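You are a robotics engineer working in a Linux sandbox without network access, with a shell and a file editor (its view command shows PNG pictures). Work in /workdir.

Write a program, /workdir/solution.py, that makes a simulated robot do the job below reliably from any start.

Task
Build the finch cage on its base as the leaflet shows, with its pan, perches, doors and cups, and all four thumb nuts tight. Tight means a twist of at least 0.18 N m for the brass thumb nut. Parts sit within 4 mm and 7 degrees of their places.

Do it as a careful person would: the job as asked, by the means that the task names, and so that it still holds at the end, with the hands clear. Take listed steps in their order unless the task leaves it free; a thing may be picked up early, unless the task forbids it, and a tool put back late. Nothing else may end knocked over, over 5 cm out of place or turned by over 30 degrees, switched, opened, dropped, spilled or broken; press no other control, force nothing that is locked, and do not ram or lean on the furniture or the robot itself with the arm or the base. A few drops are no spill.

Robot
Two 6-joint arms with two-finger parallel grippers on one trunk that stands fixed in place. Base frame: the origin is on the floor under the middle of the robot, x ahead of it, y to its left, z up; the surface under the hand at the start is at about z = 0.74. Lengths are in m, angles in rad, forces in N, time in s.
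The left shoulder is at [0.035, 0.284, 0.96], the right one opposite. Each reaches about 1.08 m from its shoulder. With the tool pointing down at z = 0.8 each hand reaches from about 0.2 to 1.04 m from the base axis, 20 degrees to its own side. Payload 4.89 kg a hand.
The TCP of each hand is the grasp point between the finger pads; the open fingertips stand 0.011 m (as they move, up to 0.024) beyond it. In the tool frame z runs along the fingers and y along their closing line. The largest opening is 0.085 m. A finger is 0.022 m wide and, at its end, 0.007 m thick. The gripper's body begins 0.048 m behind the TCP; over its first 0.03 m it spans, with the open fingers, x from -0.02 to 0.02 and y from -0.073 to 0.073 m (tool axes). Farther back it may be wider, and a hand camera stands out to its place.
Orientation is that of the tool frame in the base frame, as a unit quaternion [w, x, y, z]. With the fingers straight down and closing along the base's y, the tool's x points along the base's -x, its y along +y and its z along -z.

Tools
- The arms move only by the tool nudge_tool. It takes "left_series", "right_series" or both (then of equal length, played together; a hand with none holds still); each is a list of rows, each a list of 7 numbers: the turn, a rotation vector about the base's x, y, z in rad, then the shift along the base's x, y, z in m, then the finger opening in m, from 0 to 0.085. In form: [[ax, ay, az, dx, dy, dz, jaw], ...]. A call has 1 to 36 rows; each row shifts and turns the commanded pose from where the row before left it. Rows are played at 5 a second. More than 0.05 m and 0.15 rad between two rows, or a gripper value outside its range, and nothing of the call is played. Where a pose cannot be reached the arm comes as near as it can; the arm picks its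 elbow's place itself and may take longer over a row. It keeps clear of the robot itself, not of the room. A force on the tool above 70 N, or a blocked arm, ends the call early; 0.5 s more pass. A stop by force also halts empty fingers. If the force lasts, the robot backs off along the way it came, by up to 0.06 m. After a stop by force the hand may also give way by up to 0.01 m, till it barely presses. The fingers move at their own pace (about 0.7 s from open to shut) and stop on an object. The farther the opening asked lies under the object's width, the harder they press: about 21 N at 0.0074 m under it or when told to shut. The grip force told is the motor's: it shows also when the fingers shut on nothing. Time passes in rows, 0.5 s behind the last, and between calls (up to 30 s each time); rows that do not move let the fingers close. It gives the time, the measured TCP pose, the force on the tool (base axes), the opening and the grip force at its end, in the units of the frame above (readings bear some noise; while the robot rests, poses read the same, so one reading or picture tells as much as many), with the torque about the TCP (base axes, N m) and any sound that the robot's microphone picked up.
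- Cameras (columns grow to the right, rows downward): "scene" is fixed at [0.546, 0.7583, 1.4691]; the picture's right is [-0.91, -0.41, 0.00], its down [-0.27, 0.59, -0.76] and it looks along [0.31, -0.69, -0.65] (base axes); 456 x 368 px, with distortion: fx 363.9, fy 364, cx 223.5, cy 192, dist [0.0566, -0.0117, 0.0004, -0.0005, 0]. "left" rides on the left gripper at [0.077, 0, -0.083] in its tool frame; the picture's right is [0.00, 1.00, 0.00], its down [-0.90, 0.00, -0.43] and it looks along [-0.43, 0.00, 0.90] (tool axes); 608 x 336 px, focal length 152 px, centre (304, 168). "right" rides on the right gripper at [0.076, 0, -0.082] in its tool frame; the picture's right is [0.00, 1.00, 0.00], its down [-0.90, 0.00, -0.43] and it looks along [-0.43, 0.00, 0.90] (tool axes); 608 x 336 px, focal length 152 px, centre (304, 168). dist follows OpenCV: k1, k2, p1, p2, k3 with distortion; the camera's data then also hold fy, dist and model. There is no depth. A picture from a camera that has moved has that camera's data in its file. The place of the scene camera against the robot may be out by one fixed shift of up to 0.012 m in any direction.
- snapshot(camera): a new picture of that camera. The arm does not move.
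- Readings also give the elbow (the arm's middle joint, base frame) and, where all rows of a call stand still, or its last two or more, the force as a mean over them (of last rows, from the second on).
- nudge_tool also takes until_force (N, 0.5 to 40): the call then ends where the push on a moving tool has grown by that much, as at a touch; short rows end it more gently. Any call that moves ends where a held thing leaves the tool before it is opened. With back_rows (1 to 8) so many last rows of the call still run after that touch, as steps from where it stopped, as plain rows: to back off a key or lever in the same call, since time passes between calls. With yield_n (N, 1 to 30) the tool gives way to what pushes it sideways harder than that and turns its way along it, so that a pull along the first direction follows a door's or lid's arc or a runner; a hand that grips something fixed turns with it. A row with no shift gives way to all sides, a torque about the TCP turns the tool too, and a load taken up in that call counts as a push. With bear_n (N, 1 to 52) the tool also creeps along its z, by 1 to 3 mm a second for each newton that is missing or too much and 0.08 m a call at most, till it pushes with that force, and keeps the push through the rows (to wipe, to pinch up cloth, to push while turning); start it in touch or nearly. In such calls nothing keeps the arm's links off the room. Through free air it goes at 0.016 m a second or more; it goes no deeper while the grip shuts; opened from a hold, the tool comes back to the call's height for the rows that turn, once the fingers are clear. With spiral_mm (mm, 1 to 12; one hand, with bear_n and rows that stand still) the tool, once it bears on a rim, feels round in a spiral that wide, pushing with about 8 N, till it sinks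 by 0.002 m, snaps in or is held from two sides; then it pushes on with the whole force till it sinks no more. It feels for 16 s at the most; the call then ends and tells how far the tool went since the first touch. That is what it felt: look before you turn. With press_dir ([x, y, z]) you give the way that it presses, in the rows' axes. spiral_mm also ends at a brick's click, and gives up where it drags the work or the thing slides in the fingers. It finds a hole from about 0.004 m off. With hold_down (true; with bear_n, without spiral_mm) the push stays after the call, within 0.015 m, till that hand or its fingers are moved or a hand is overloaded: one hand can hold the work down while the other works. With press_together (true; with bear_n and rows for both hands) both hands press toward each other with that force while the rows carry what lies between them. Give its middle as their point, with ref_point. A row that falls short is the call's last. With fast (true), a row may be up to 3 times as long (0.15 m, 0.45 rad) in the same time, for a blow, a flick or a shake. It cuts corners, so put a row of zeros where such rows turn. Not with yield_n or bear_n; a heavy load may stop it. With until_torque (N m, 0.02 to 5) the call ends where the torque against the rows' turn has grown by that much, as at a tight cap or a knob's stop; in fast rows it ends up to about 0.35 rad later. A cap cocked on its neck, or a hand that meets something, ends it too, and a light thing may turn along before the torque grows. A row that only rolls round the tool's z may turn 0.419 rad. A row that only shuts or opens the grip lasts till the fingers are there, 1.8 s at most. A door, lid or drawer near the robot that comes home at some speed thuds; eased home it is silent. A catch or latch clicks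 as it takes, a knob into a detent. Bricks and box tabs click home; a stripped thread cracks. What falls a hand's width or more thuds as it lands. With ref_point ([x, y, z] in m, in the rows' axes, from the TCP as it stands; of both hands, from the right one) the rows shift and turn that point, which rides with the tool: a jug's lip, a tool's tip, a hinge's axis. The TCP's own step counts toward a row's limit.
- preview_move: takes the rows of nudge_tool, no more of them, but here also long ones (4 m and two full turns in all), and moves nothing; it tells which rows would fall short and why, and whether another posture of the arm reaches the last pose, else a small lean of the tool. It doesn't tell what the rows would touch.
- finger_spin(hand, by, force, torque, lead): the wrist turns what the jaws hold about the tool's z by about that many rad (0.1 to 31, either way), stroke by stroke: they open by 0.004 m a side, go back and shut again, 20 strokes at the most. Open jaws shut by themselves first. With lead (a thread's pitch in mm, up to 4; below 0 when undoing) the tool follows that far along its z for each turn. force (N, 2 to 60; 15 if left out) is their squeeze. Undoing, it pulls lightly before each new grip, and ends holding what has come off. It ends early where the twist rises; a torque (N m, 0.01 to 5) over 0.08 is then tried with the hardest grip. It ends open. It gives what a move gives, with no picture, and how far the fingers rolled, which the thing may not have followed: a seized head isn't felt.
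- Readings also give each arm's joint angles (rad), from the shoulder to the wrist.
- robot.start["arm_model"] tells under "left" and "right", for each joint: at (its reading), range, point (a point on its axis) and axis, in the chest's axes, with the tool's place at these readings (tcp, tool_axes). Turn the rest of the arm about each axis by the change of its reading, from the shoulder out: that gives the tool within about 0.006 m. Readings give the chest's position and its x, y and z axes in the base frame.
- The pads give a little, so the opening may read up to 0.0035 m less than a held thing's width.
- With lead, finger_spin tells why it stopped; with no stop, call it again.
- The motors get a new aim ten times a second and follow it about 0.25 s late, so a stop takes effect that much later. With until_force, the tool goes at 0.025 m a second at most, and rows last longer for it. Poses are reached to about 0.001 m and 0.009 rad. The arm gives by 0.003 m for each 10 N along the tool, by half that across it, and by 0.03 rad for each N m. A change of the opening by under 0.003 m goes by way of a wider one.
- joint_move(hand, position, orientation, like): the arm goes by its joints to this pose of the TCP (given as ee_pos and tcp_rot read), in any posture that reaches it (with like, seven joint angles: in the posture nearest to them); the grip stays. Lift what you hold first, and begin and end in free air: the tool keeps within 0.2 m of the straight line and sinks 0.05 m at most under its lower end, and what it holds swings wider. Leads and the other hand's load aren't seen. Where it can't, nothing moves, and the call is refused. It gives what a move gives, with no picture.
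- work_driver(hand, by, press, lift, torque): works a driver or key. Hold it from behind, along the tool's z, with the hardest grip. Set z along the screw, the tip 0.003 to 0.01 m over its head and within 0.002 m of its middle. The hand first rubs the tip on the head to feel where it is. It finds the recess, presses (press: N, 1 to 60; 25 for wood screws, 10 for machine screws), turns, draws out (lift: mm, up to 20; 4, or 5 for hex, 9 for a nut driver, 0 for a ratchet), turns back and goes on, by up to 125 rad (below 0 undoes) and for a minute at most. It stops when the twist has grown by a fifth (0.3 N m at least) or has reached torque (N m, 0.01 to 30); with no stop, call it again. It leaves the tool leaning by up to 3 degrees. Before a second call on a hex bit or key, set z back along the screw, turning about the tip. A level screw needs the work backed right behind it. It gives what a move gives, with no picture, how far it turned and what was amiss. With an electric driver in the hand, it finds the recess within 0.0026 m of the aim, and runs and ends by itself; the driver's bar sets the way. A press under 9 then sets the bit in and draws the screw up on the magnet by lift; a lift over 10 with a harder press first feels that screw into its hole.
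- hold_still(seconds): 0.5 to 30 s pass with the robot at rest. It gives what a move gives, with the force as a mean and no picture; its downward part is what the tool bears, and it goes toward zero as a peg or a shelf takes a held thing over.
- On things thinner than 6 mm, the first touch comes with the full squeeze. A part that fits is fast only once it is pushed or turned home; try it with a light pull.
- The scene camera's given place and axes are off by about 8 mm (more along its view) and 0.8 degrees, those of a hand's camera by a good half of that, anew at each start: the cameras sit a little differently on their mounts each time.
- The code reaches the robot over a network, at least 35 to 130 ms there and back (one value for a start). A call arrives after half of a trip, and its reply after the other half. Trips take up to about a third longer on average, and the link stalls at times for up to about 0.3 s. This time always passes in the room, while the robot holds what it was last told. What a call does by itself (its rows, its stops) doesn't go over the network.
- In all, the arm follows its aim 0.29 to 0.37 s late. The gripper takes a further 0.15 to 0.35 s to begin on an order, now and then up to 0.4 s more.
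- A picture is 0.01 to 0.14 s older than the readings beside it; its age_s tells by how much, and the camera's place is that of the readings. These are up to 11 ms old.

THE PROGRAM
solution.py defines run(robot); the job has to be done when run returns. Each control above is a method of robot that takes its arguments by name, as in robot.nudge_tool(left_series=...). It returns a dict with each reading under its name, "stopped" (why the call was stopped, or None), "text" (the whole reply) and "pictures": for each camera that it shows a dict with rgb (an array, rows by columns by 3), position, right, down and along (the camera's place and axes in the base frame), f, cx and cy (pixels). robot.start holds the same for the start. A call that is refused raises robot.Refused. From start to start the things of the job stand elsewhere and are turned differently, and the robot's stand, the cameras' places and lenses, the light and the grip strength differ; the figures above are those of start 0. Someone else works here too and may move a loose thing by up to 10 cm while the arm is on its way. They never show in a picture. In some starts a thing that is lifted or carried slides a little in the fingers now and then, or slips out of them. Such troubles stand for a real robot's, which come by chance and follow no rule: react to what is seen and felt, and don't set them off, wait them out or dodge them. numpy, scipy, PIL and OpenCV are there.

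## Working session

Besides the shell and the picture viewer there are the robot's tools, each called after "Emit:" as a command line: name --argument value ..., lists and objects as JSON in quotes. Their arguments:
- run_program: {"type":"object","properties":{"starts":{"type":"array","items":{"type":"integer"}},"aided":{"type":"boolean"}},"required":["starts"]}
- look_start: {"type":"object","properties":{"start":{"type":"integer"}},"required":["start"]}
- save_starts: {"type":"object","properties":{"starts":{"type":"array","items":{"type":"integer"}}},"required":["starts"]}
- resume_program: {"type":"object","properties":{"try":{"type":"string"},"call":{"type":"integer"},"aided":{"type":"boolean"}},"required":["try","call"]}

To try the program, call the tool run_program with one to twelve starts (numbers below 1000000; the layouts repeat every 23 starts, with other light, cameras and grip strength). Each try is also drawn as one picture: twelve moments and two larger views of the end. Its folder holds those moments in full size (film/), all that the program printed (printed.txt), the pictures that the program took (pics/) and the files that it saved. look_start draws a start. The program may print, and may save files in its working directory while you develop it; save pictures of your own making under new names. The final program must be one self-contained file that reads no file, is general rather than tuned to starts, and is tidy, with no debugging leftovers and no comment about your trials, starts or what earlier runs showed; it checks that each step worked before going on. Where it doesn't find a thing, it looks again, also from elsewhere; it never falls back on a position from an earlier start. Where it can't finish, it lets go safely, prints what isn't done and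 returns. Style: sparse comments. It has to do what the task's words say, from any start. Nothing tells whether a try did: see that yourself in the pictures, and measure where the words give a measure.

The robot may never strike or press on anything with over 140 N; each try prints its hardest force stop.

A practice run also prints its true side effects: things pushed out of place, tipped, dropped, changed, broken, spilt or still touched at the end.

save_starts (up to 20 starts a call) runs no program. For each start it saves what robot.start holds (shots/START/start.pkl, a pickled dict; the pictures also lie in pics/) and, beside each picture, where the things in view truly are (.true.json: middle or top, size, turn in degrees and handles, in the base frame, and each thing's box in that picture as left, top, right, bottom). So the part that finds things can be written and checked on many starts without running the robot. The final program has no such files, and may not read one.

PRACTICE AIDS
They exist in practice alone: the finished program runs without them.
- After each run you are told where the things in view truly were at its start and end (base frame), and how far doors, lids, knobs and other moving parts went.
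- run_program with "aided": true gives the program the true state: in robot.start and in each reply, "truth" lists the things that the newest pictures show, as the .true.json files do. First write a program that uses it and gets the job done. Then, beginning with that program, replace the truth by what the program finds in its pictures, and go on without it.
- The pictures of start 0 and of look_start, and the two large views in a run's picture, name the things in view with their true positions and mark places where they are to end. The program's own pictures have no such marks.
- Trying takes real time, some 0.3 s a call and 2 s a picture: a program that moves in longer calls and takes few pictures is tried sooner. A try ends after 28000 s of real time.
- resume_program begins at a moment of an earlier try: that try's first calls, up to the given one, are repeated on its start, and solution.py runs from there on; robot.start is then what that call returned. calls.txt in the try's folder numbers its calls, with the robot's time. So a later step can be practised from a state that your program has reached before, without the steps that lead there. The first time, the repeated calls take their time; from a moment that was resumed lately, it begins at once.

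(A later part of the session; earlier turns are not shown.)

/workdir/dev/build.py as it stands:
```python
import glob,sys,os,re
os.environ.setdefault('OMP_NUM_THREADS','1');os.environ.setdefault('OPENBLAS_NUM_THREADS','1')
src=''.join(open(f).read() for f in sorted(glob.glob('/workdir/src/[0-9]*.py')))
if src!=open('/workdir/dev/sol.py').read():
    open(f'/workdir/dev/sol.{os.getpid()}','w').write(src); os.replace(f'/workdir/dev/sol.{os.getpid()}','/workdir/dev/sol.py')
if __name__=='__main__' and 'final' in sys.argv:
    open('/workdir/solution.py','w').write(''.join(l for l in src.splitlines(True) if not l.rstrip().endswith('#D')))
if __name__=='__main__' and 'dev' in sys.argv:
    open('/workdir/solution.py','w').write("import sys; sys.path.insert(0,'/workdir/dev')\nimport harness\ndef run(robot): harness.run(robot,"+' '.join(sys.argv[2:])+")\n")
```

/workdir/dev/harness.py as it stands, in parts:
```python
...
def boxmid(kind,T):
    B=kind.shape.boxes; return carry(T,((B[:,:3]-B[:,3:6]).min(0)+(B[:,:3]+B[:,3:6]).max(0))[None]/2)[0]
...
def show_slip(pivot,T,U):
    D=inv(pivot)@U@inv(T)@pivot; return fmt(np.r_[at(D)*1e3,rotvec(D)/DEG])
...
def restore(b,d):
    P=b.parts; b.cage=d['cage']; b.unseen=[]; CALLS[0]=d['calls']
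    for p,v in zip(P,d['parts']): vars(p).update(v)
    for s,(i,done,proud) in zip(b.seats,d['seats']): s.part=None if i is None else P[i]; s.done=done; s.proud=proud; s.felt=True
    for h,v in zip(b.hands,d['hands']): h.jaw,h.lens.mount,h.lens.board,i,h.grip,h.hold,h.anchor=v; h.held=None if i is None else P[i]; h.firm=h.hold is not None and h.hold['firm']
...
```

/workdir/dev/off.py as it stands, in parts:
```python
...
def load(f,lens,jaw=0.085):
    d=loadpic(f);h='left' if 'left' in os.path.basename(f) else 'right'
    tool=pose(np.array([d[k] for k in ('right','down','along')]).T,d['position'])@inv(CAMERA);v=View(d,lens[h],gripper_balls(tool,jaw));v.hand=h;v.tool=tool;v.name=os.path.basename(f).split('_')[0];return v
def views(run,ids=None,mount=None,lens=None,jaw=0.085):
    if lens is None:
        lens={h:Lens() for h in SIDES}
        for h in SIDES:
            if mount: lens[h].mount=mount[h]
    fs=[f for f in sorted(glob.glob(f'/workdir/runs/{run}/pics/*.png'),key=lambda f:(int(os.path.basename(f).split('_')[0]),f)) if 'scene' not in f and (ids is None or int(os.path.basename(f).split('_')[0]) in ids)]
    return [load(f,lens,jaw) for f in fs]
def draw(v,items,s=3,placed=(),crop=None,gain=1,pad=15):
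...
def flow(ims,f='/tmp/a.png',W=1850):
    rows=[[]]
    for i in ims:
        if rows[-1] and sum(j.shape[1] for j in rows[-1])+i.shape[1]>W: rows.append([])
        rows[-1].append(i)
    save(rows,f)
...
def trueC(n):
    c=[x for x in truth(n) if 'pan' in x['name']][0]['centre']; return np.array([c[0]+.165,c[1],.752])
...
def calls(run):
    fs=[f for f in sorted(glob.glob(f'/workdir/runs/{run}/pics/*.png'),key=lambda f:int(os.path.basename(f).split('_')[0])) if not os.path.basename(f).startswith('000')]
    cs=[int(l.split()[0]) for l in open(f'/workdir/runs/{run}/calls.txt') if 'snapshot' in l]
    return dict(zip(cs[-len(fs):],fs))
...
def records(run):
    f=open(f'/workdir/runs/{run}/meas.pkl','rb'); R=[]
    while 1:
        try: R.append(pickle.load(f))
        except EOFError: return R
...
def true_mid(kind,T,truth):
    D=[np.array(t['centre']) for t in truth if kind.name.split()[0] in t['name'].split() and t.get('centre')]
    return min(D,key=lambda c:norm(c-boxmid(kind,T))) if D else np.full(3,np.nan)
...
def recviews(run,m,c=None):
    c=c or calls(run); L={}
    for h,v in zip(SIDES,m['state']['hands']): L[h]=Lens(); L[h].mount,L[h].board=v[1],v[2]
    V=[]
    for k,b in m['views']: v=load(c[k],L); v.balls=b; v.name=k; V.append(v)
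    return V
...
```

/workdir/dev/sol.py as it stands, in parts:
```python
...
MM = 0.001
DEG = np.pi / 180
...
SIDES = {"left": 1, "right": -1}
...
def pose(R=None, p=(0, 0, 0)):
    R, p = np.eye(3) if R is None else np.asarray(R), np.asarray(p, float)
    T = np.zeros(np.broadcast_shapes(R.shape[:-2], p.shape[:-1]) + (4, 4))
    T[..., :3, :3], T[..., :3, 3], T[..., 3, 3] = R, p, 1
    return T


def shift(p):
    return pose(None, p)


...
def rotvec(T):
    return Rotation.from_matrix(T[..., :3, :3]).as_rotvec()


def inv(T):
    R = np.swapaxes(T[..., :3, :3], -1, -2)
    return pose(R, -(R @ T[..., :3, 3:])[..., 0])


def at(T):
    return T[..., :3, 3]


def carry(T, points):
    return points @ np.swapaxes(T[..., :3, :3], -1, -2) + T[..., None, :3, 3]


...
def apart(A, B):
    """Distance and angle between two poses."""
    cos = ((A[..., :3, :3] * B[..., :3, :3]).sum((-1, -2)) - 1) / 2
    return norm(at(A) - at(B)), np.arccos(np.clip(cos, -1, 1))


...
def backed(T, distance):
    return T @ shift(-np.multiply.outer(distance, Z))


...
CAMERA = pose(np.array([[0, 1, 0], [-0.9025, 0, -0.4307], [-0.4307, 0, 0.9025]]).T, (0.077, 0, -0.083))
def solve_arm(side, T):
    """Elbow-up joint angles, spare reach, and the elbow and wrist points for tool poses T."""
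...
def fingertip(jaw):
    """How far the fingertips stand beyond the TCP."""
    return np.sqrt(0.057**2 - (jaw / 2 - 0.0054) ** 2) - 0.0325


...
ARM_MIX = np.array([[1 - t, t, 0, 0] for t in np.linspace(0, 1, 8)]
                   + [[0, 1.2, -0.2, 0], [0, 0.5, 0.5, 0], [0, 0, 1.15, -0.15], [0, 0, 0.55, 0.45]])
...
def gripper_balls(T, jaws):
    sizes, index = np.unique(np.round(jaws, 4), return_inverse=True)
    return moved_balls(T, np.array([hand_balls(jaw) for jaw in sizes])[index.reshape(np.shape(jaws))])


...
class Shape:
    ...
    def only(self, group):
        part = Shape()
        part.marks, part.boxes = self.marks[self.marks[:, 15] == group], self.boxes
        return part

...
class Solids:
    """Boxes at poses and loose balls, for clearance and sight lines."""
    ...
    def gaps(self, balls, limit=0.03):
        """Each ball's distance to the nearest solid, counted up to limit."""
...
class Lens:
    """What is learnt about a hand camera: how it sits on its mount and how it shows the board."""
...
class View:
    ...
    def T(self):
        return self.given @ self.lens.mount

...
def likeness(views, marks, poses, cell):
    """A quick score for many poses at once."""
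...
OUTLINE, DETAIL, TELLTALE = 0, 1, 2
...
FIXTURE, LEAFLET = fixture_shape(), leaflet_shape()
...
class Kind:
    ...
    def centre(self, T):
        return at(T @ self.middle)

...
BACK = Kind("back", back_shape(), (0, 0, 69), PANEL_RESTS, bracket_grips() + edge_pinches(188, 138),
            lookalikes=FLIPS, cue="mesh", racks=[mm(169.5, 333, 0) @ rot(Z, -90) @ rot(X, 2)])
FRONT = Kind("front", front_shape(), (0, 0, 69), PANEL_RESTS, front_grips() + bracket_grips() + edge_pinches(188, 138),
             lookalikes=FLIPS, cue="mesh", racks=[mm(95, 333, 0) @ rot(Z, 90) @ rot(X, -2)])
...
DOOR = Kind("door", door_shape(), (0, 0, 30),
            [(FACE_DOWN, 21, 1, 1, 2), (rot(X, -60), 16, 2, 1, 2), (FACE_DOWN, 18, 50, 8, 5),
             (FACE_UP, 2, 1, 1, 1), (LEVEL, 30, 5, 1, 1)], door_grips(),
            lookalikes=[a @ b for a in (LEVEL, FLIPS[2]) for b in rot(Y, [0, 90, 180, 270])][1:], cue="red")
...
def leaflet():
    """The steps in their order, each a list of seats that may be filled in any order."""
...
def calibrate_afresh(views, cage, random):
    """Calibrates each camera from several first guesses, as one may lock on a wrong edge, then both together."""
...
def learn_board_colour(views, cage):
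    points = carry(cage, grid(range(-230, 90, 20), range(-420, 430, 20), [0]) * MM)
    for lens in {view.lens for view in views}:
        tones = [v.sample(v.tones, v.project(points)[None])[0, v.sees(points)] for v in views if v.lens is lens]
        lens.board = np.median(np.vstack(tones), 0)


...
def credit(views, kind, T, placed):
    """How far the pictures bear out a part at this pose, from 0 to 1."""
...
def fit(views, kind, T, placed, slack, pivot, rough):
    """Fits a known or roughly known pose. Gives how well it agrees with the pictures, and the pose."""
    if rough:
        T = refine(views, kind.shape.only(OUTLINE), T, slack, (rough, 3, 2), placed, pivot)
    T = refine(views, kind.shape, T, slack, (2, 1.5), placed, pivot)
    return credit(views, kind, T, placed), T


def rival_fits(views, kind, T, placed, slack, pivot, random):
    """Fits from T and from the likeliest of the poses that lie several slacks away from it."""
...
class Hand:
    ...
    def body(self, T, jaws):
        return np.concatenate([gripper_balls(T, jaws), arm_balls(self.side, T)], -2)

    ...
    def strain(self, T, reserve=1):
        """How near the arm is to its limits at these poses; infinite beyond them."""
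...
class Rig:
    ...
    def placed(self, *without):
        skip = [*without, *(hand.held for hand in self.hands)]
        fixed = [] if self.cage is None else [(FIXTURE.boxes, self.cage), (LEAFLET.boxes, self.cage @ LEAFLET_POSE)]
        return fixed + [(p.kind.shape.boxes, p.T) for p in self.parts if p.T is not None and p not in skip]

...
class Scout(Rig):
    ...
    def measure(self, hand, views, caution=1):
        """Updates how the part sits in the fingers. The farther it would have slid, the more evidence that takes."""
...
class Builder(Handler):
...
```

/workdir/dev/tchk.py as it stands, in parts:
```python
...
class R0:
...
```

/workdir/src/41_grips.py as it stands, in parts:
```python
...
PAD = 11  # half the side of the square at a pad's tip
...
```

View /tmp/a.png

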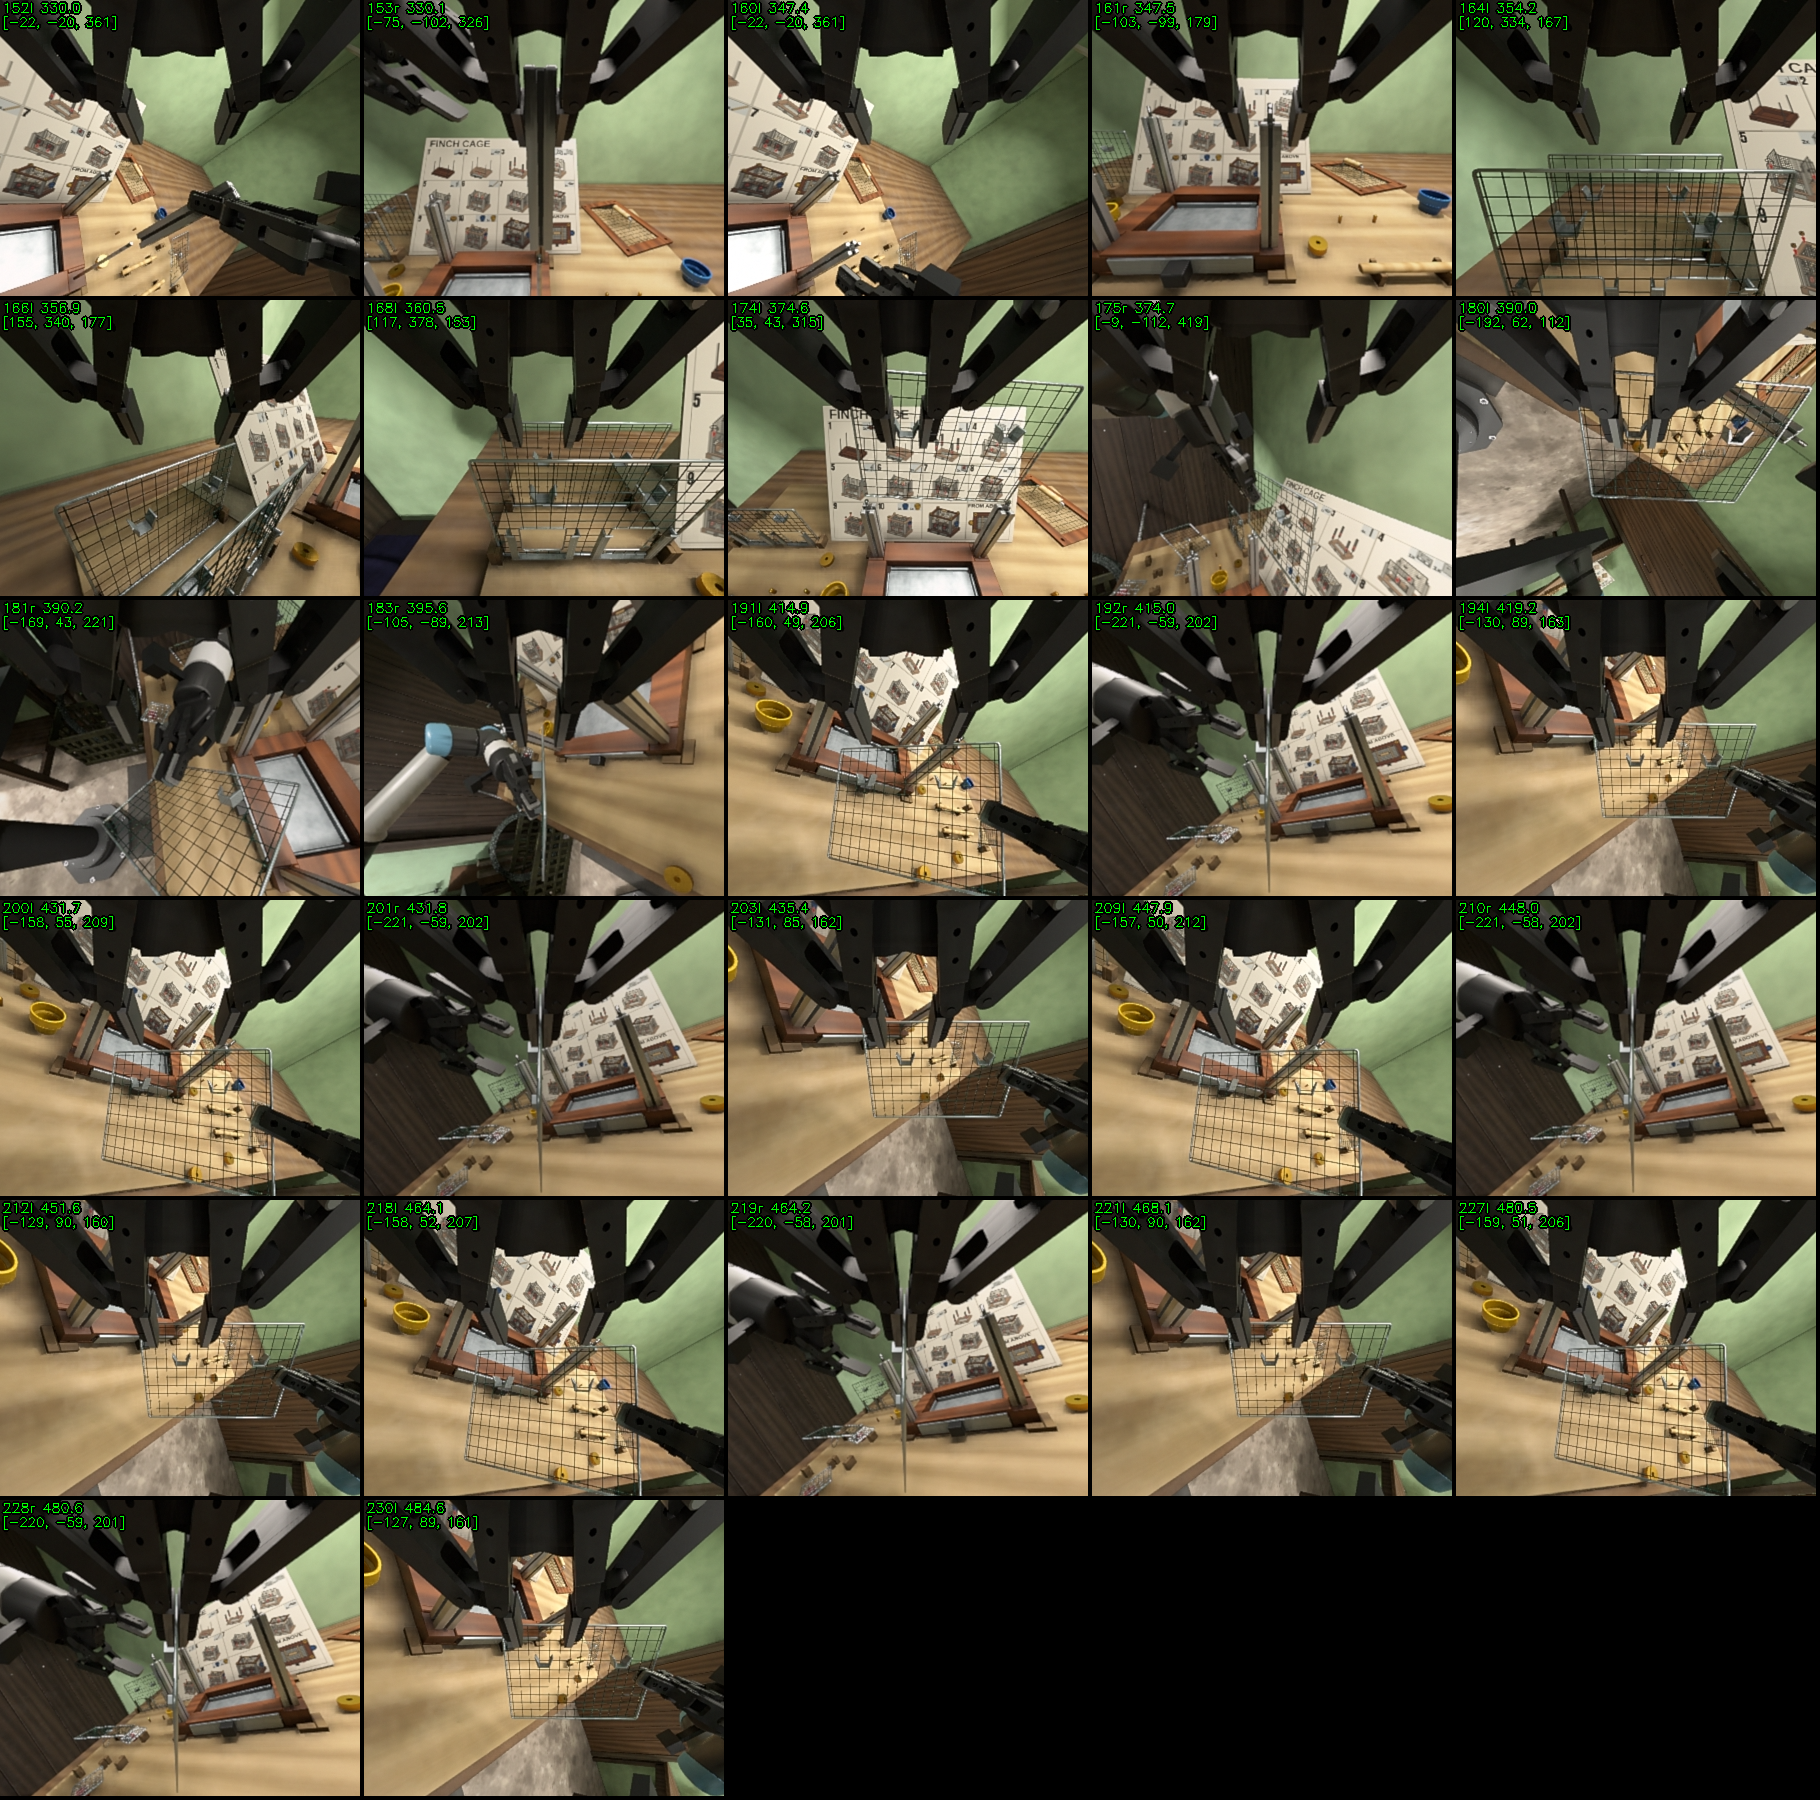

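```bash
cd /workdir/dev; sed -n '/^def edge_pinches/,/^def pan_grips/p;/^def bracket_grips/,$p' ../src/41_grips.py; cat >> off.py <<E
def recal(run):
    f=f'/tmp/recal_{run}.pkl'
    if not os.path.exists(f):
        ids=sorted({int(os.path.basename(p).split('_')[0]) for p in glob.glob(f'/workdir/runs/{run}/pics/*.png')})
        V=views(run,ids=ids[1:26]); L={v.hand:v.lens for v in V}
        C=calibrate_afresh(V,shift(trueC(int(run.split('start')[1]))),np.random.default_rng(0)); learn_board_colour(V,C); pickle.dump((C,L),open(f,'wb'))
    return pickle.load(open(f,'rb'))
E
python3 - <<E
from tchk import *
run='029_start265'; c=calls(run); C,L=recal(run); r=np.random.default_rng(0); G=BACK.grips
V=[load(c[k],L,j) for k,j in ((191,.06),(192,.003),(194,.035))]; T=V[1].tool
E=G[G['width']<.005]; s=likeness(V,BACK.outline,T@inv(E['held']),8); o=np.argsort(-s)[:6]; piv=backed(T,PAD*MM-fingertip(.002))
for i in o:
    A=T@inv(E['held'][i]); s1,U1=fit(V,BACK,A,[],np.array([.3,.5,.3,.1,.3,.1]),piv,3); s2,U2=max(rival_fits(V,BACK,A,[],np.array([2,.5,2,2,3,2]),piv,r),key=lambda x:x[0])
    print(i,E['flat'][i],'%.2f %.2f'%(s1,s2),harness.show_slip(piv,A,U1),harness.show_slip(piv,A,U2))
    if i==o[0] or s2>best[0]: best=s2,U2,A
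U=best[1]; Tk=backed(V[2].tool,-.05); D=inv(U)@Tk; B=G[G['width']>.01]; d,a=apart(B['tool'],D); j=np.argmin(d+.1*a); print('taker goal in panel frame',at(D)*1e3,D[:3,2],'grip',at(B['tool'][j])*1e3,B['tool'][j][:3,2],B['opening'][j])
flow([draw(v,[(BACK.shape,U)],3,[],'auto') for v in V])
E
```

```text
def edge_pinches(width, height):
    grips = []
    for inward, half, length in ((-Z, height / 2, width), (Z, height / 2, width),
                                 (X, width / 2, height), (-X, width / 2, height)):
        for along in (-0.33, 0, 0.33):
            edge = height / 2 * Z - half * inward + along * length * np.cross(inward, Y)
            for depth, skews, cost in ((22, (0,), 0), (13, range(-36, 37, 12), 0.4)):
                grips.append(pinches(edge + depth * inward, inward, Y, 3, np.linspace(-90, 90, 9), gaps=(9,),
                                     cost=cost + abs(along), skews=skews, firm=inward[2] < 0))
    return grips


def pan_grips():
def bracket_grips():
    return [pinches((x, -3, 99), Y, X, 21.3, (-63, -57, -50, -40, -20, 0, 30), best=-50) for x in both(BRACKET_X)]


def front_grips():
    return [pinches((0, 2.7, z), -Y, X, 38.2, (-30, 0, 20, 35, 45, 55, 62), best=40, gaps=(6,)) for z in (36, 42)]


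def end_grips():
    return [pinches((0, 12, RING_Z), -Y, X, 40.8, range(-45, 46, 15), cost=1, firm=False, flat=False)]


def door_grips():
    knob = [pinches((0, 4, 44), -Y, closing, width, range(-60, 61, 15), best=35 * closing[0], firm=closing[0])
            for closing, width in ((X, 14), (Z, 17))]
    return knob + [pinches(8 * Y + 30 * Z + k * np.cross(closing, Y), Y, closing, 60, range(-90, 91, 15),
                           cost=abs(k) / 30, firm=False, flat=False) for closing in (X, Z) for k in (-15, 0, 15)]


def perch_grips():
    return [pinches((x, 0, -depth), -Z, Y, 10, range(-40, 41, 10), cost=abs(x) / 60 + (depth < 5), firm=abs(x) < 40)
            for x in (0, 15, 30, 45) for depth in (10, 3.9)]


def roof_grips():
    return [pinches(41.5 * Z, R @ -Z, R @ X, 15.6, range(-60, 61, 12), cost=(1 - R[2, 2]), floor=False, gaps=(8,),
                    flat=False) for R in rot(Y, range(0, 61, 12))[:, :3, :3]]


def nut_grips():
    width, swings = NUT_WIDTH / MM, (0, 15, 30, 40, 50)
    grips = [pinches(z * Z, -Z, Y, width, swings, cost=0.3 * z) for z in (1.8, 4.5)]
    grips.append(pinches(12.2 * Z, Z, Y, width, swings, firm=False))
    for swing, depth, aside in grid(range(0, 136, 15), (4, 8), (-6, 0, 6)):
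        side, _, up = rot(Y, swing)[:3, :3].T
        grips.append(pinches(9 * Z + aside * side - depth * up, -up, Y, width, (0,), gaps=(5,), firm=swing < 100,
                             cost=3.5 - depth / 8 + abs(aside) / 12))
    return grips


def cup_grips():
    return [pinches(z * Z, -Z, Y, width, swings, floor=False, firm=z > 20, cost=z < 20, flat=False)
            for z, width, swings in ((39, 43, range(0, 106, 15)), (6, 28.6, range(90, 181, 15)))]
789 True 0.57 0.58 [0.4 0.3 -0.2 -0.0 -0.2 -0.1] [0.4 1.1 -0.2 0.2 -0.2 -0.2]
1147 True 0.58 0.59 [0.4 0.3 -0.3 -0.0 -0.2 -0.1] [0.7 0.2 -0.4 -0.1 -0.3 -0.1]
794 True 0.59 0.59 [0.2 0.4 -0.1 -0.0 -0.3 -0.0] [0.3 0.6 -0.2 -0.0 -0.3 -0.1]
1152 True 0.62 0.63 [0.3 0.4 -0.1 -0.0 -0.3 -0.0] [0.4 0.5 -0.2 -0.1 -0.4 -0.1]
1193 True 0.46 0.59 [0.8 0.2 0.9 -0.1 -0.2 -0.1] [-2.6 -0.3 -8.8 -0.2 -0.4 0.1]
1189 True 0.46 0.59 [0.8 0.2 0.9 -0.1 -0.2 -0.1] [-2.5 -0.6 -8.9 -0.3 -0.4 0.3]
taker goal in panel frame [-45.62 -28.61 110.59] [ 0.01  0.64 -0.76] grip [-44.5  -27.02 109.16] [ 0.    0.64 -0.77] 0.0353
```

View /tmp/a.png

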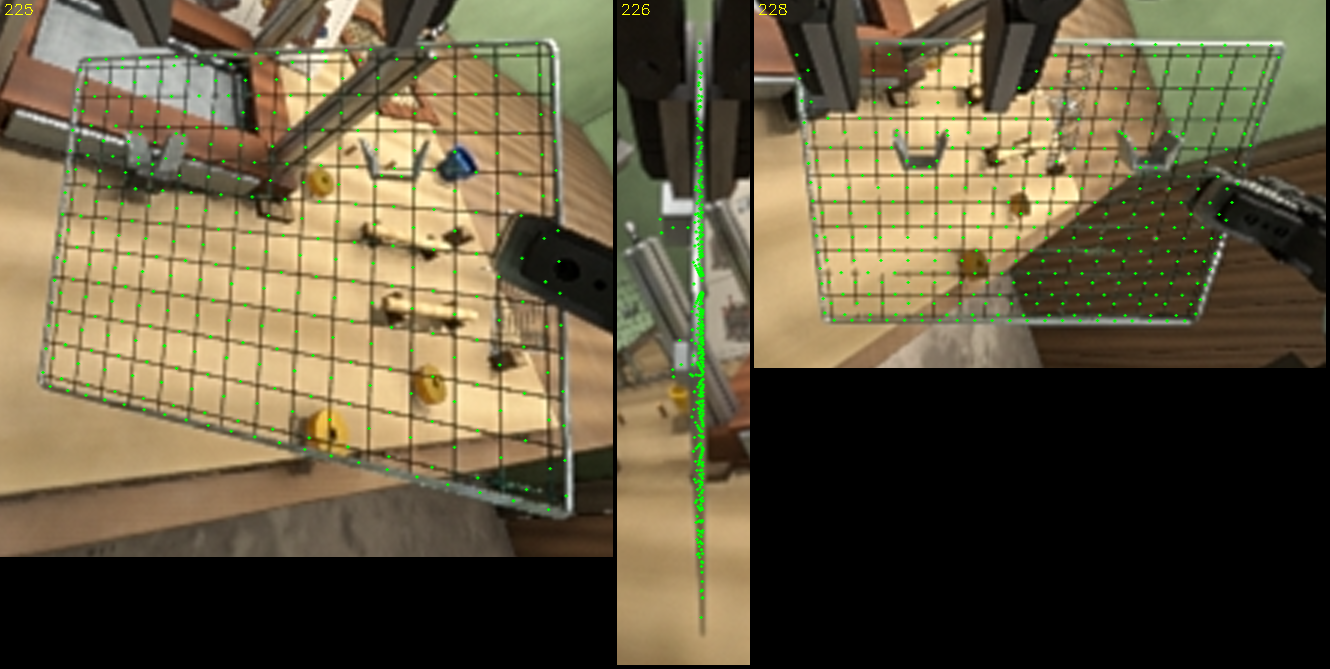

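```bash
cd /workdir/dev; python3 - <<E
from tchk import *
run='029_start265'; c=calls(run); C,L=recal(run); h=Hand('left'); g=Hand('right')
R=load(c[192],L).tool; T0=load(c[194],L).tool; print((inv(C)@T0)[:3], (inv(C)@R)[:3],sep='\n')
seats=sum(leaflet(),[]); W=Solids([(FIXTURE.boxes,C)]+[(s.kind.shape.boxes,C@s.T) for s in seats[:5]])
for d in (0,.02,.04,.05):
    T=backed(T0,-d); q,sp,j=solve_arm(1,T); B=h.body(T,.035); g1=W.gaps(B,.1); g2=Solids([],g.body(R,.003)).gaps(B,.2)
    fo=ARM_MIX[:7]@j; tl=carry(T,np.array([[0, 0, 0], [0, 0, -0.09], [0.06, 0, -0.09], [0, 0, -0.18]]))
    print(q,round(sp*1e3),h.strain(T).round(2),'world',g1.argmin(),g1.min().round(3),'other',g2.argmin(),g2.min().round(3),'fold',cdist(fo,tl).min().round(3))
print([ (j['range']) for j in R0.start['arm_model']['left']['joints']] if 'joints' in R0.start['arm_model']['left'] else R0.start['arm_model']['left'].keys())
E
grep -h "STOP\|NOTE" ../runs/02[2-7]*/log.txt | grep -v "head pan" | sed 's/.*\(STOP\|NOTE\)/\1/' | cut -c1-70 | sed 's/[0-9.]\+/N/g' | sort | uniq -c | sort -rn | head; ls ../runs/029_start265/film
```

```text
[[-0.87  0.32 -0.37 -0.13]
 [ 0.49  0.58 -0.66  0.09]
 [ 0.   -0.75 -0.66  0.16]]
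[[-0.66 -0.43  0.62 -0.22]
 [ 0.05  0.79  0.61 -0.06]
 [-0.75  0.43 -0.5   0.2 ]]
[ 0.11  0.84  1.06  1.49  0.8  -0.56] 113 0.1 world 43 0.02 other 20 0.119 fold 0.239
[ 0.13  0.85  1.1   1.54  0.8  -0.54] 119 0.1 world 60 0.016 other 25 0.109 fold 0.24
[ 0.15  0.85  1.13  1.6   0.79 -0.52] 126 0.1 world 60 0.008 other 25 0.101 fold 0.241
[ 0.16  0.86  1.14  1.62  0.79 -0.5 ] 129 0.1 world 62 0.006 other 54 0.096 fold 0.241
dict_keys(['at', 'range', 'point', 'axis', 'slides', 'tcp', 'tool_axes'])
     13 NOTE heard: thud
      5 STOP N (left hand): the held thing left the tool; the commanded pose i
      5 NOTE the left tool went since the first touch: [N, N, N]
      3 NOTE the right tool went since the first touch: [N, N, N]
      3 NOTE the right tool went since the first touch: [N, -N, -N
      3 NOTE the right tool went since the first touch: [-N, -N, -N
      1 STOP N (right hand): the held thing left the tool; the commanded pose 
      1 NOTE the right tool went since the first touch: [N, N, N
      1 NOTE the right tool went since the first touch: [N, N, -N
      1 NOTE the right tool went since the first touch: [N, -N, N]
00_0s.png
01_26s.png
02_44s.png
03_69s.png
04_119s.png
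05_159s.png
06_192s.png
07_249s.png
08_295s.png
09_367s.png
10_432s.png
11_508s.png
```

```bash
cd /workdir/dev; python3 - <<E
from off import *
run='029_start205'; c=calls(run); L={h:Lens() for h in SIDES}; C=trueC(205)
for k in sorted(c):
    if 280<k<660:
        d=json.load(open(c[k][:-4]+'.json')); T=pose(np.array([d[k] for k in ('right','down','along')]).T,d['position'])@inv(CAMERA)
        print(k,os.path.basename(c[k]).split('_')[1][0],((at(T)-C)*1e3).round().astype(int).tolist(),sep='',end=' ')
E
```

```text
282l[-175, -254, 80] 288l[-4, 41, 216] 289r[37, -84, 306] 296l[-12, 28, 193] 297r[37, -83, 306] 300l[-186, 224, 71] 302l[-217, 180, 55] 304l[-223, 236, 80] 310l[-170, 10, 214] 311r[-186, -60, 254] 313r[-217, -74, 210] 321l[-125, 101, 249] 322r[-155, 44, 160] 338l[-125, 101, 249] 339r[-155, 44, 159] 347l[-125, 101, 249] 348r[-153, 45, 158] 359l[-125, 101, 249] 360r[-153, 45, 159] 368l[-125, 101, 249] 369r[-154, 44, 158] 374l[-125, 101, 249] 375r[-153, 44, 158] 383l[-125, 101, 249] 384r[-152, 43, 157] 392l[-180, -45, 128] 394l[-171, 21, 132] 396l[-180, -24, 132] 398l[-148, 60, 50] 400l[-153, 2, 85] 402l[-157, 18, 79] 408l[-169, 26, 186] 409r[-144, 26, 269] 411r[-191, -45, 247] 419l[-139, 37, 174] 420r[-183, -10, 136] 424l[-117, 1, 253] 425r[-184, -14, 206] 427l[-152, 82, 196] 435l[-153, -44, 160] 436r[-121, -63, 228] 450l[-151, -45, 163] 451r[-121, -64, 228] 469l[-150, -45, 164] 470r[-121, -64, 228] 488l[-151, -44, 162] 489r[-121, -64, 228] 497l[-159, 28, 127] 499l[-210, -3, 132] 501l[-178, 16, 133] 503l[-198, -74, 49] 505l[-238, -22, 57] 508l[-162, 31, 74] 514l[-153, -43, 162] 515r[-120, -62, 229] 527l[-143, -43, 113] 528r[-120, -63, 229] 531l[8, 380, 85] 533l[-13, 377, 88] 535l[-43, 365, 68] 541l[-174, 11, 213] 542r[-163, -22, 297] 546l[-172, 9, 214] 547r[-189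, -59, 251] 549r[-219, -77, 204] 557l[-108, 84, 221] 558r[-150, 46, 160] 573l[-108, 85, 221] 574r[-150, 47, 159] 593l[-108, 85, 221] 594r[-150, 45, 159] 600l[-108, 85, 221] 601r[-142, 45, 110] 604r[116, -356, 153] 606r[128, -419, 154] 608r[123, -399, 93] 614l[-64, 84, 322] 615r[-3, -1, 261] 622l[-64, 84, 322] 623r[-19, -12, 269] 626l[-130, 307, 79] 628l[-72, 314, 75] 630l[-146, 309, 75] 635l[60, 100, 241] 
```

```bash
cd /workdir/dev; python3 - <<E
from tchk import *
run='029_start205'; c=calls(run); C,L=recal(run); print((at(C)-trueC(205))*1e3,rotvec(C)/DEG); G=DOOR.grips; G=G[G['firm']]
b=Builder(R0); b.cage=C; b.unseen=[]
for h in b.hands: h.lens=L[h.name]
for s in b.seats[:11]:
    p=[p for p in b.parts if p.kind is s.kind and not p.built][0]; p.built=True; p.T=C@s.T; s.part=p
front=b.seats[6]; door=[p for p in b.parts if p.kind is DOOR][0]; ims=[]
for a,hn in ((321,1),(338,1),(359,1),(435,0),(450,0),(514,0),(557,1),(573,1),(593,1)):
    for h in b.hands: h.held=None
    V=[load(c[a+i],L,.014 if i==hn else .06) for i in (0,1)]
    for v,w in (V,V[::-1]):
        B=np.vstack([v.balls,gripper_balls(w.tool,.014 if w is V[hn] else .06)]); v.balls=B[carry(inv(v.given),B[:,:3])[:,2]>0]
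    h=b.hands[hn]; h.T=V[hn].tool; h.width=.014; h.held=door
    g=G[apart(h.T@inv(G['held']),C@front.T)[1].argmin()]; h.hold=g; h.grip=h.anchor=inv(g['held']); A=h.T@h.grip
    b.measure(h,V); U=h.T@h.grip; piv=backed(h.T,PAD*MM-fingertip(.014))
    s,F=fit(V,FRONT,C@front.T,b.placed(front.part),.8*FRONT.play,shift(FRONT.centre(C@front.T)),3)
    s2,U2=max(rival_fits(V,DOOR,A,b.placed(),np.array([1,1,1,3,3,3]),piv,b.random),key=lambda r:r[0])
    print(a,'z',h.T[:3,2],'door',harness.show_slip(piv,A,U),'%.2f'%credit(V,DOOR,U,b.placed()),'free %.2f'%s2,harness.show_slip(shift(at(U)),A,U2),'bottom',at(inv(C)@U)*1e3,'front %.2f'%s,harness.show_slip(shift(FRONT.centre(C@front.T)),C@front.T,F))
    if a in (321,435,514,557): ims+=[draw(v,[(DOOR.shape.only(OUTLINE),U)],4,b.placed(),'auto') for v in V]
flow(ims)
E
```

```text
[-0.2   0.29 -0.74] [-0.01 -0.03  0.09]
321 z [ 0.86  0.   -0.51] door [-1.3 0.3 -1.1 -0.3 2.8 -0.3] 0.57 free 0.62 [-3.2 1.5 1.4 0.7 4.0 -0.6] bottom [-126.78   44.67  110.96] front 0.60 [0.8 -0.2 -0.0 -0.1 -0.8 -0.3]
338 z [ 0.9  -0.01 -0.44] door [-1.2 0.3 -0.9 0.2 2.6 -0.2] 0.57 free 0.60 [-4.7 2.9 0.9 2.1 2.3 -7.6] bottom [-123.09   43.91  111.48] front 0.57 [1.7 0.4 -0.4 -0.1 0.0 -0.4]
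359 z [ 0.89  0.   -0.45] door [-0.1 0.2 0.1 0.0 0.2 0.0] 0.51 free 0.57 [-4.1 0.9 -1.4 0.1 6.4 -6.7] bottom [-118.5    44.81  110.96] front 0.55 [1.1 0.4 -0.3 -0.2 0.3 -0.2]
435 z [ 0.88  0.   -0.48] door [1.8 0.0 -0.3 0.0 -0.8 -0.0] 0.67 free 0.64 [0.1 -0.4 -0.6 -1.3 -0.7 1.8] bottom [-121.36  -44.49  109.55] front 0.61 [-0.2 0.2 -0.4 -0.1 0.4 -0.5]
450 z [ 0.88  0.   -0.48] door [0.1 0.1 -0.1 0.0 0.1 -0.0] 0.59 free 0.60 [0.3 -2.1 -0.3 -2.4 -1.0 -0.5] bottom [-119.37  -44.46  113.42] front 0.60 [0.4 0.6 -0.5 0.2 -0.1 -0.6]
514 z [ 0.88 -0.02 -0.48] door [0.7 0.1 0.4 -0.0 0.4 0.0] 0.63 free 0.63 [0.1 0.2 -1.0 -0.4 0.3 1.6] bottom [-120.99  -43.49  111.43] front 0.58 [0.5 0.7 -0.4 -0.2 0.1 -0.5]
557 z [ 0.88 -0.02 -0.47] door [-0.9 0.2 -0.7 -0.0 -0.6 0.0] 0.55 free 0.61 [0.1 3.1 2.3 0.8 2.1 2.6] bottom [-117.7    45.18  112.14] front 0.61 [1.5 0.8 -0.1 -0.2 -0.5 -0.4]
573 z [ 0.88 -0.01 -0.48] door [-1.0 0.3 -0.8 -0.0 -0.1 0.0] 0.56 free 0.68 [-1.4 1.1 1.2 0.2 0.6 -0.2] bottom [-118.07   46.02  111.67] front 0.55 [1.8 0.9 -0.1 0.1 -0.1 -0.2]
593 z [ 0.88  0.   -0.47] door [-0.9 0.2 -0.7 0.2 0.5 -0.1] 0.57 free 0.69 [-2.0 0.7 0.7 -0.0 0.2 -0.6] bottom [-118.13   45.17  111.55] front 0.59 [1.7 0.4 -0.1 -0.0 -0.1 -0.2]
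```

View /tmp/a.png

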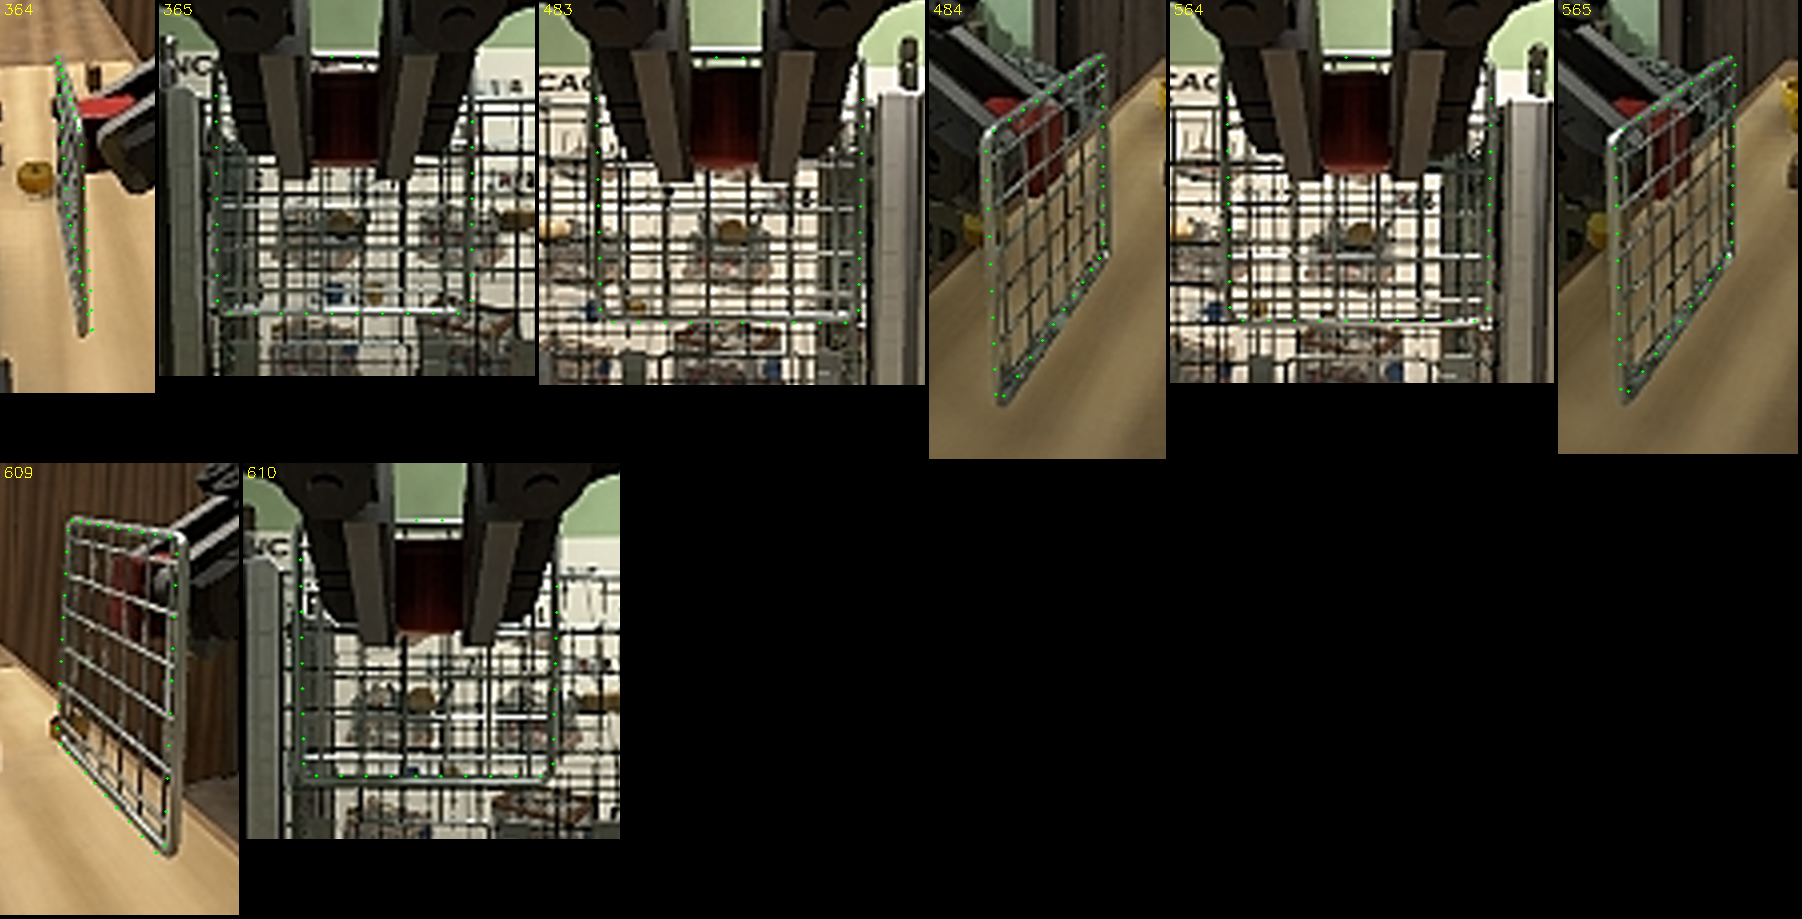

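```bash
cd /workdir/dev; cat doors.py; python3 doors.py 022 023 024 025 027 | cut -c1-260; sed -n '/^def front_shape/,/^def end_shape/p' ../src/40_parts.py; python3 - <<E
from tchk import *
for f in sorted(glob.glob('../runs/02[2-7]*/meas.pkl')):
    run=f.split('/')[2]; c=calls(run); o=[]
    for m in records(run):
        if len(m['views'])!=2: continue
        b=Builder(R0); harness.restore(b,m['state']); h=[h for h in b.hands if h.name==m['hand']][0]
        if h.held.kind is not DOOR or m['width']>.02 or len(o)>1: continue
        V=recviews(run,m,c); s=b.seats[6]; N=b.cage@s.T
        F=fit(V,FRONT,N,b.placed(s.part),.8*FRONT.play,shift(FRONT.centre(N)),3)[1]; t=true_mid(FRONT,N,m['truth'])
        o.append(f"nom{((boxmid(FRONT,N)-t)*1e3)[:2].round(1)} fit{((boxmid(FRONT,F)-t)*1e3)[:2].round(1)}")
    print(run,*o)
E
```

```text
import re,glob,sys,numpy as np,collections
R=[]
for f in sorted(sum([glob.glob(f'/workdir/runs/{p}*/log.txt') for p in sys.argv[1:]],[])):
    try: TR={int(l.split()[0]):l for l in open(f.replace('log','truth'))}
    except: continue
    door=False
    for l in open(f):
        w=l.split()
        if len(w)<3: continue
        if w[1]=='==': door='door' in l
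        if door and w[1]=='probe':
            T=eval(TR[int(w[0])].split(' ',1)[1]); fr=[t for t in T if 'front' in t[0]]; D=[t for t in T if 'door' in t[0] and t[1][2]>.85]
            if not fr or not D: continue
            d=(np.array(D[0][1])-fr[0][1])*1e3; est=eval(re.match(r'\[.*?\]',w[4])[0]); E=eval(w[4].split('E')[1])
            R.append((f[14:26],int(w[0]),int(w[2]),float(w[3]),round(d[0]),round(d[1]-45*np.sign(d[1])),round(d[2]),D[0][3],D[0][2]-fr[0][2],E,int(np.sign(d[1]))))
G=collections.defaultdict(list)
for r in R: G[r[4],r[5]].append('IN' if r[3]>13 else str(r[6]))
for k in sorted(G): print(k,' '.join(G[k]))
print('first probes'); 
for r in R:
    if r[2]==0: print(r)
(-22, -1) 15
(-22, 0) 15
(-22, 1) 30
(-21, 2) 28
(-19, -3) 22
(-18, -4) 22
(-18, 0) 22
(-17, -4) 22
(-17, -3) 18 22
(-17, -2) 18
(-17, 1) IN
(-16, -2) 28 18 22 18 18
(-16, -1) IN 18 17 17 30 17 18 IN IN IN
(-16, 0) 19 19 18 IN IN 17 23 27 IN IN IN IN IN IN IN IN
(-16, 1) IN 18 19 15 IN 16 IN
(-16, 3) 18
(-15, -2) 18
(-15, -1) IN 19 19 19 19 17 IN 26 26 19 IN IN 19 IN 19 17 17 IN 18
(-15, 0) IN 19 IN 19 IN IN 19 19 19 19 19 19 IN 16 19 IN
(-15, 1) 17 19 IN 17 IN 19 IN IN 18
(-14, -3) 19
(-14, -2) 19
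(-14, -1) 19 19
(-14, 0) IN IN
(-14, 1) IN
(-14, 2) 19
first probes
('022_start10/', 412, 0, 16.57, -15, 0, 6, 1, 0.0, [0, 0, 1], 1)
('022_start10/', 445, 0, 14.93, -15, -1, 11, 2, 0.0, [1, 0, -2], -1)
('022_start18/', 336, 0, 5.28, -15, 0, 19, 2, 0.0, [0, 0, 0], 1)
('022_start18/', 379, 0, 15.26, -16, 1, 9, 2, -1.0, [-1, 0, 0], -1)
('022_start20/', 327, 0, 16.45, -14, 1, 7, 1, -1.0, [-1, 0, 0], 1)
('022_start20/', 361, 0, 5.38, -15, 0, 19, 1, 0.0, [0, 0, -1], -1)
('022_start8/l', 420, 0, 15.59, -14, 0, 9, 1, 0.0, [-2, 0, -1], 1)
('022_start8/l', 452, 0, 16.17, -15, 0, 7, 0, 0.0, [-1, 0, 1], -1)
('023_start25/', 528, 0, 16.36, -15, 0, 9, 1, 1.0, [0, 0, -2], 1)
('023_start25/', 561, 0, 3.18, -16, 0, 19, 3, 0.0, [-1, 0, 2], -1)
('023_start34/', 332, 0, 17.01, -16, 0, 7, 0, 0.0, [0, 0, -1], 1)
('023_start34/', 364, 0, 16.91, -15, 1, 8, 1, -1.0, [0, 0, -1], -1)
('024_start36/', 326, 0, 4.34, -15, 0, 19, 1, -2.0, [-1, 0, 1], 1)
('024_start36/', 395, 0, 16.16, -16, 0, 9, 0, 0.0, [1, 0, -1], -1)
('024_start42/', 599, 0, 7.21, -16, 0, 17, 0, 0.0, [1, 0, 0], 1)
('024_start42/', 637, 0, -2.6, -16, -2, 28, 4, 0.0, [-1, 0, -2], -1)
('024_start42/', 743, 0, 7.55, -16, -1, 17, 0, 0.0, [1, 0, 0], -1)
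('024_start45/', 316, 0, 4.65, -15, 0, 19, 1, 0.0, [-1, 1, -1], 1)
('024_start45/', 367, 0, 6.27, -15, 0, 19, 2, 0.0, [1, 0, -1], -1)
('024_start46/', 307, 0, 7.23, -16, -1, 18, 4, 1.0, [0, 0, -1], 1)
('024_start46/', 342, 0, 16.14, -15, -1, 8, 0, 0.0, [-1, 0, 0], -1)
('025_start47/', 362, 0, 16.96, -16, 0, 7, 1, -1.0, [-1, 0, -1], 1)
('025_start47/', 395, 0, 16.57, -15, 0, 2, 1, 1.0, [-1, 0, 6], -1)
('025_start55/', 381, 0, 8.64, -16, 1, 15, 3, 0.0, [0, 0, 0], 1)
('025_start55/', 417, 0, 7.77, -15, -1, 19, 3, 0.0, [-2, 0, -3], -1)
('025_start56/', 362, 0, 14.74, -15, -1, 9, 0, 0.0, [-1, 0, 0], 1)
('025_start56/', 394, 0, 5.24, -15, 0, 19, 1, 1.0, [-1, 0, -2], -1)
('025_start65/', 396, 0, 15.41, -16, 0, 10, 2, 1.0, [0, 0, -1], 1)
('025_start65/', 430, 0, 8.57, -15, -1, 17, 1, 0.0, [1, 0, -2], -1)
('027_start49/', 327, 0, 16.15, -14, 0, 7, 1, -1.0, [-1, 0, 0], 1)
('027_start49/', 359, 0, 16.57, -15, -1, 8, 1, -1.0, [0, 0, -2], -1)
('027_start50/', 321, 0, 16.51, -16, 0, 9, 1, 0.0, [0, 0, -1], 1)
('027_start50/', 355, 0, 15.89, -15, 0, 7, 1, 0.0, [0, 0, -1], -1)
('027_start51/', 337, 0, 8.92, -15, -1, 18, 2, -1.0, [0, 0, -3], 1)
('027_start51/', 375, 0, 15.36, -16, 0, 9, 1, 1.0, [1, 0, -1], -1)
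('027_start61/', 408, 0, -2.76, -22, 1, 30, 17, 0.0, [0, 0, -4], 1)
('027_start61/', 474, 0, 16.32, -16, 1, 9, 1, -1.0, [-1, 0, -2], -1)
def front_shape():
    s = back_shape(mesh_from=60)
    s.spacing = 8
    for x in both(DOOR_X):
        s.wire((x - 20, 0, 11), (x + 20, 0, 11), radius=1.2)
        s.wire((x - 20, 0, 56.5), (x + 20, 0, 56.5), radius=1.2)
        for a in both(1):
            for edge in (25.9, 34.3):
                s.line((x + a * edge, 7.5, 5), (x + a * edge, 7.5, 48))
            s.solid((x + a * 25.9, x + a * 34.3), (1.5, 9), (0, 61))
    return s


def end_shape():
022_start10 nom[1.4 0.5] fit[ 1.4 -0.2] nom[1.4 0.5] fit[0.7 0.2]
022_start18 nom[1.5 0.7] fit[ 1.8 -0.3] nom[0.5 0.7] fit[0.2 0.7]
022_start20 nom[0.1 0.4] fit[0.4 0.6] nom[0.1 0.4] fit[0.6 0.6]
022_start8 nom[-1.1 -0.8] fit[-0.2 -0.1] nom[-1.1 -0.8] fit[-0.5 -1.6]
023_start25 nom[1.1 0.6] fit[1.1 0. ] nom[1.1 0.6] fit[ 2.9 -0.4]
023_start34 nom[1.1 0.4] fit[0.3 0.6] nom[1.1 0.4] fit[0.7 0.8]
023_start38
024_start36 nom[ 2.1 -0.7] fit[ 2.2 -1. ] nom[ 0.1 -0.7] fit[ 2.  -0.7]
024_start42 nom[1.7 0.9] fit[1.6 1.9] nom[ 1.7 -0.1] fit[ 1.4 -1.4]
024_start45 nom[0.6 0.1] fit[1.3 0. ] nom[-0.4  0.1] fit[1.  0.3]
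024_start46 nom[1.4 0.2] fit[1.8 0.2] nom[0.4 0.2] fit[-0.3 -0.8]
025_start47 nom[ 1.6 -0.8] fit[ 2.  -0.6] nom[0.6 0.2] fit[ 0.8 -0.8]
025_start55 nom[1.7 0.2] fit[2.4 0.1] nom[1.7 0.2] fit[ 1.5 -1. ]
025_start56 nom[ 0.7 -0.2] fit[ 0.5 -0.1] nom[ 0.7 -0.2] fit[1.4 0.1]
025_start65 nom[1.5 0.5] fit[ 1.6 -0.3] nom[1.5 0.5] fit[1.3 0. ]
026_start55
027_start49 nom[1.6 0.3] fit[ 1.7 -0.1] nom[1.6 0.3] fit[ 2.4 -1.2]
027_start50 nom[ 1.3 -0.4] fit[ 2.5 -0.7] nom[ 0.3 -0.4] fit[ 0.4 -0.8]
027_start51 nom[ 1.5 -0.6] fit[ 1.8 -1.1] nom[1.5 0.4] fit[ 1.4 -0.1]
027_start61 nom[1.7 0.7] fit[2.5 0.9] nom[-0.3  0.7] fit[0.9 0.3]
```

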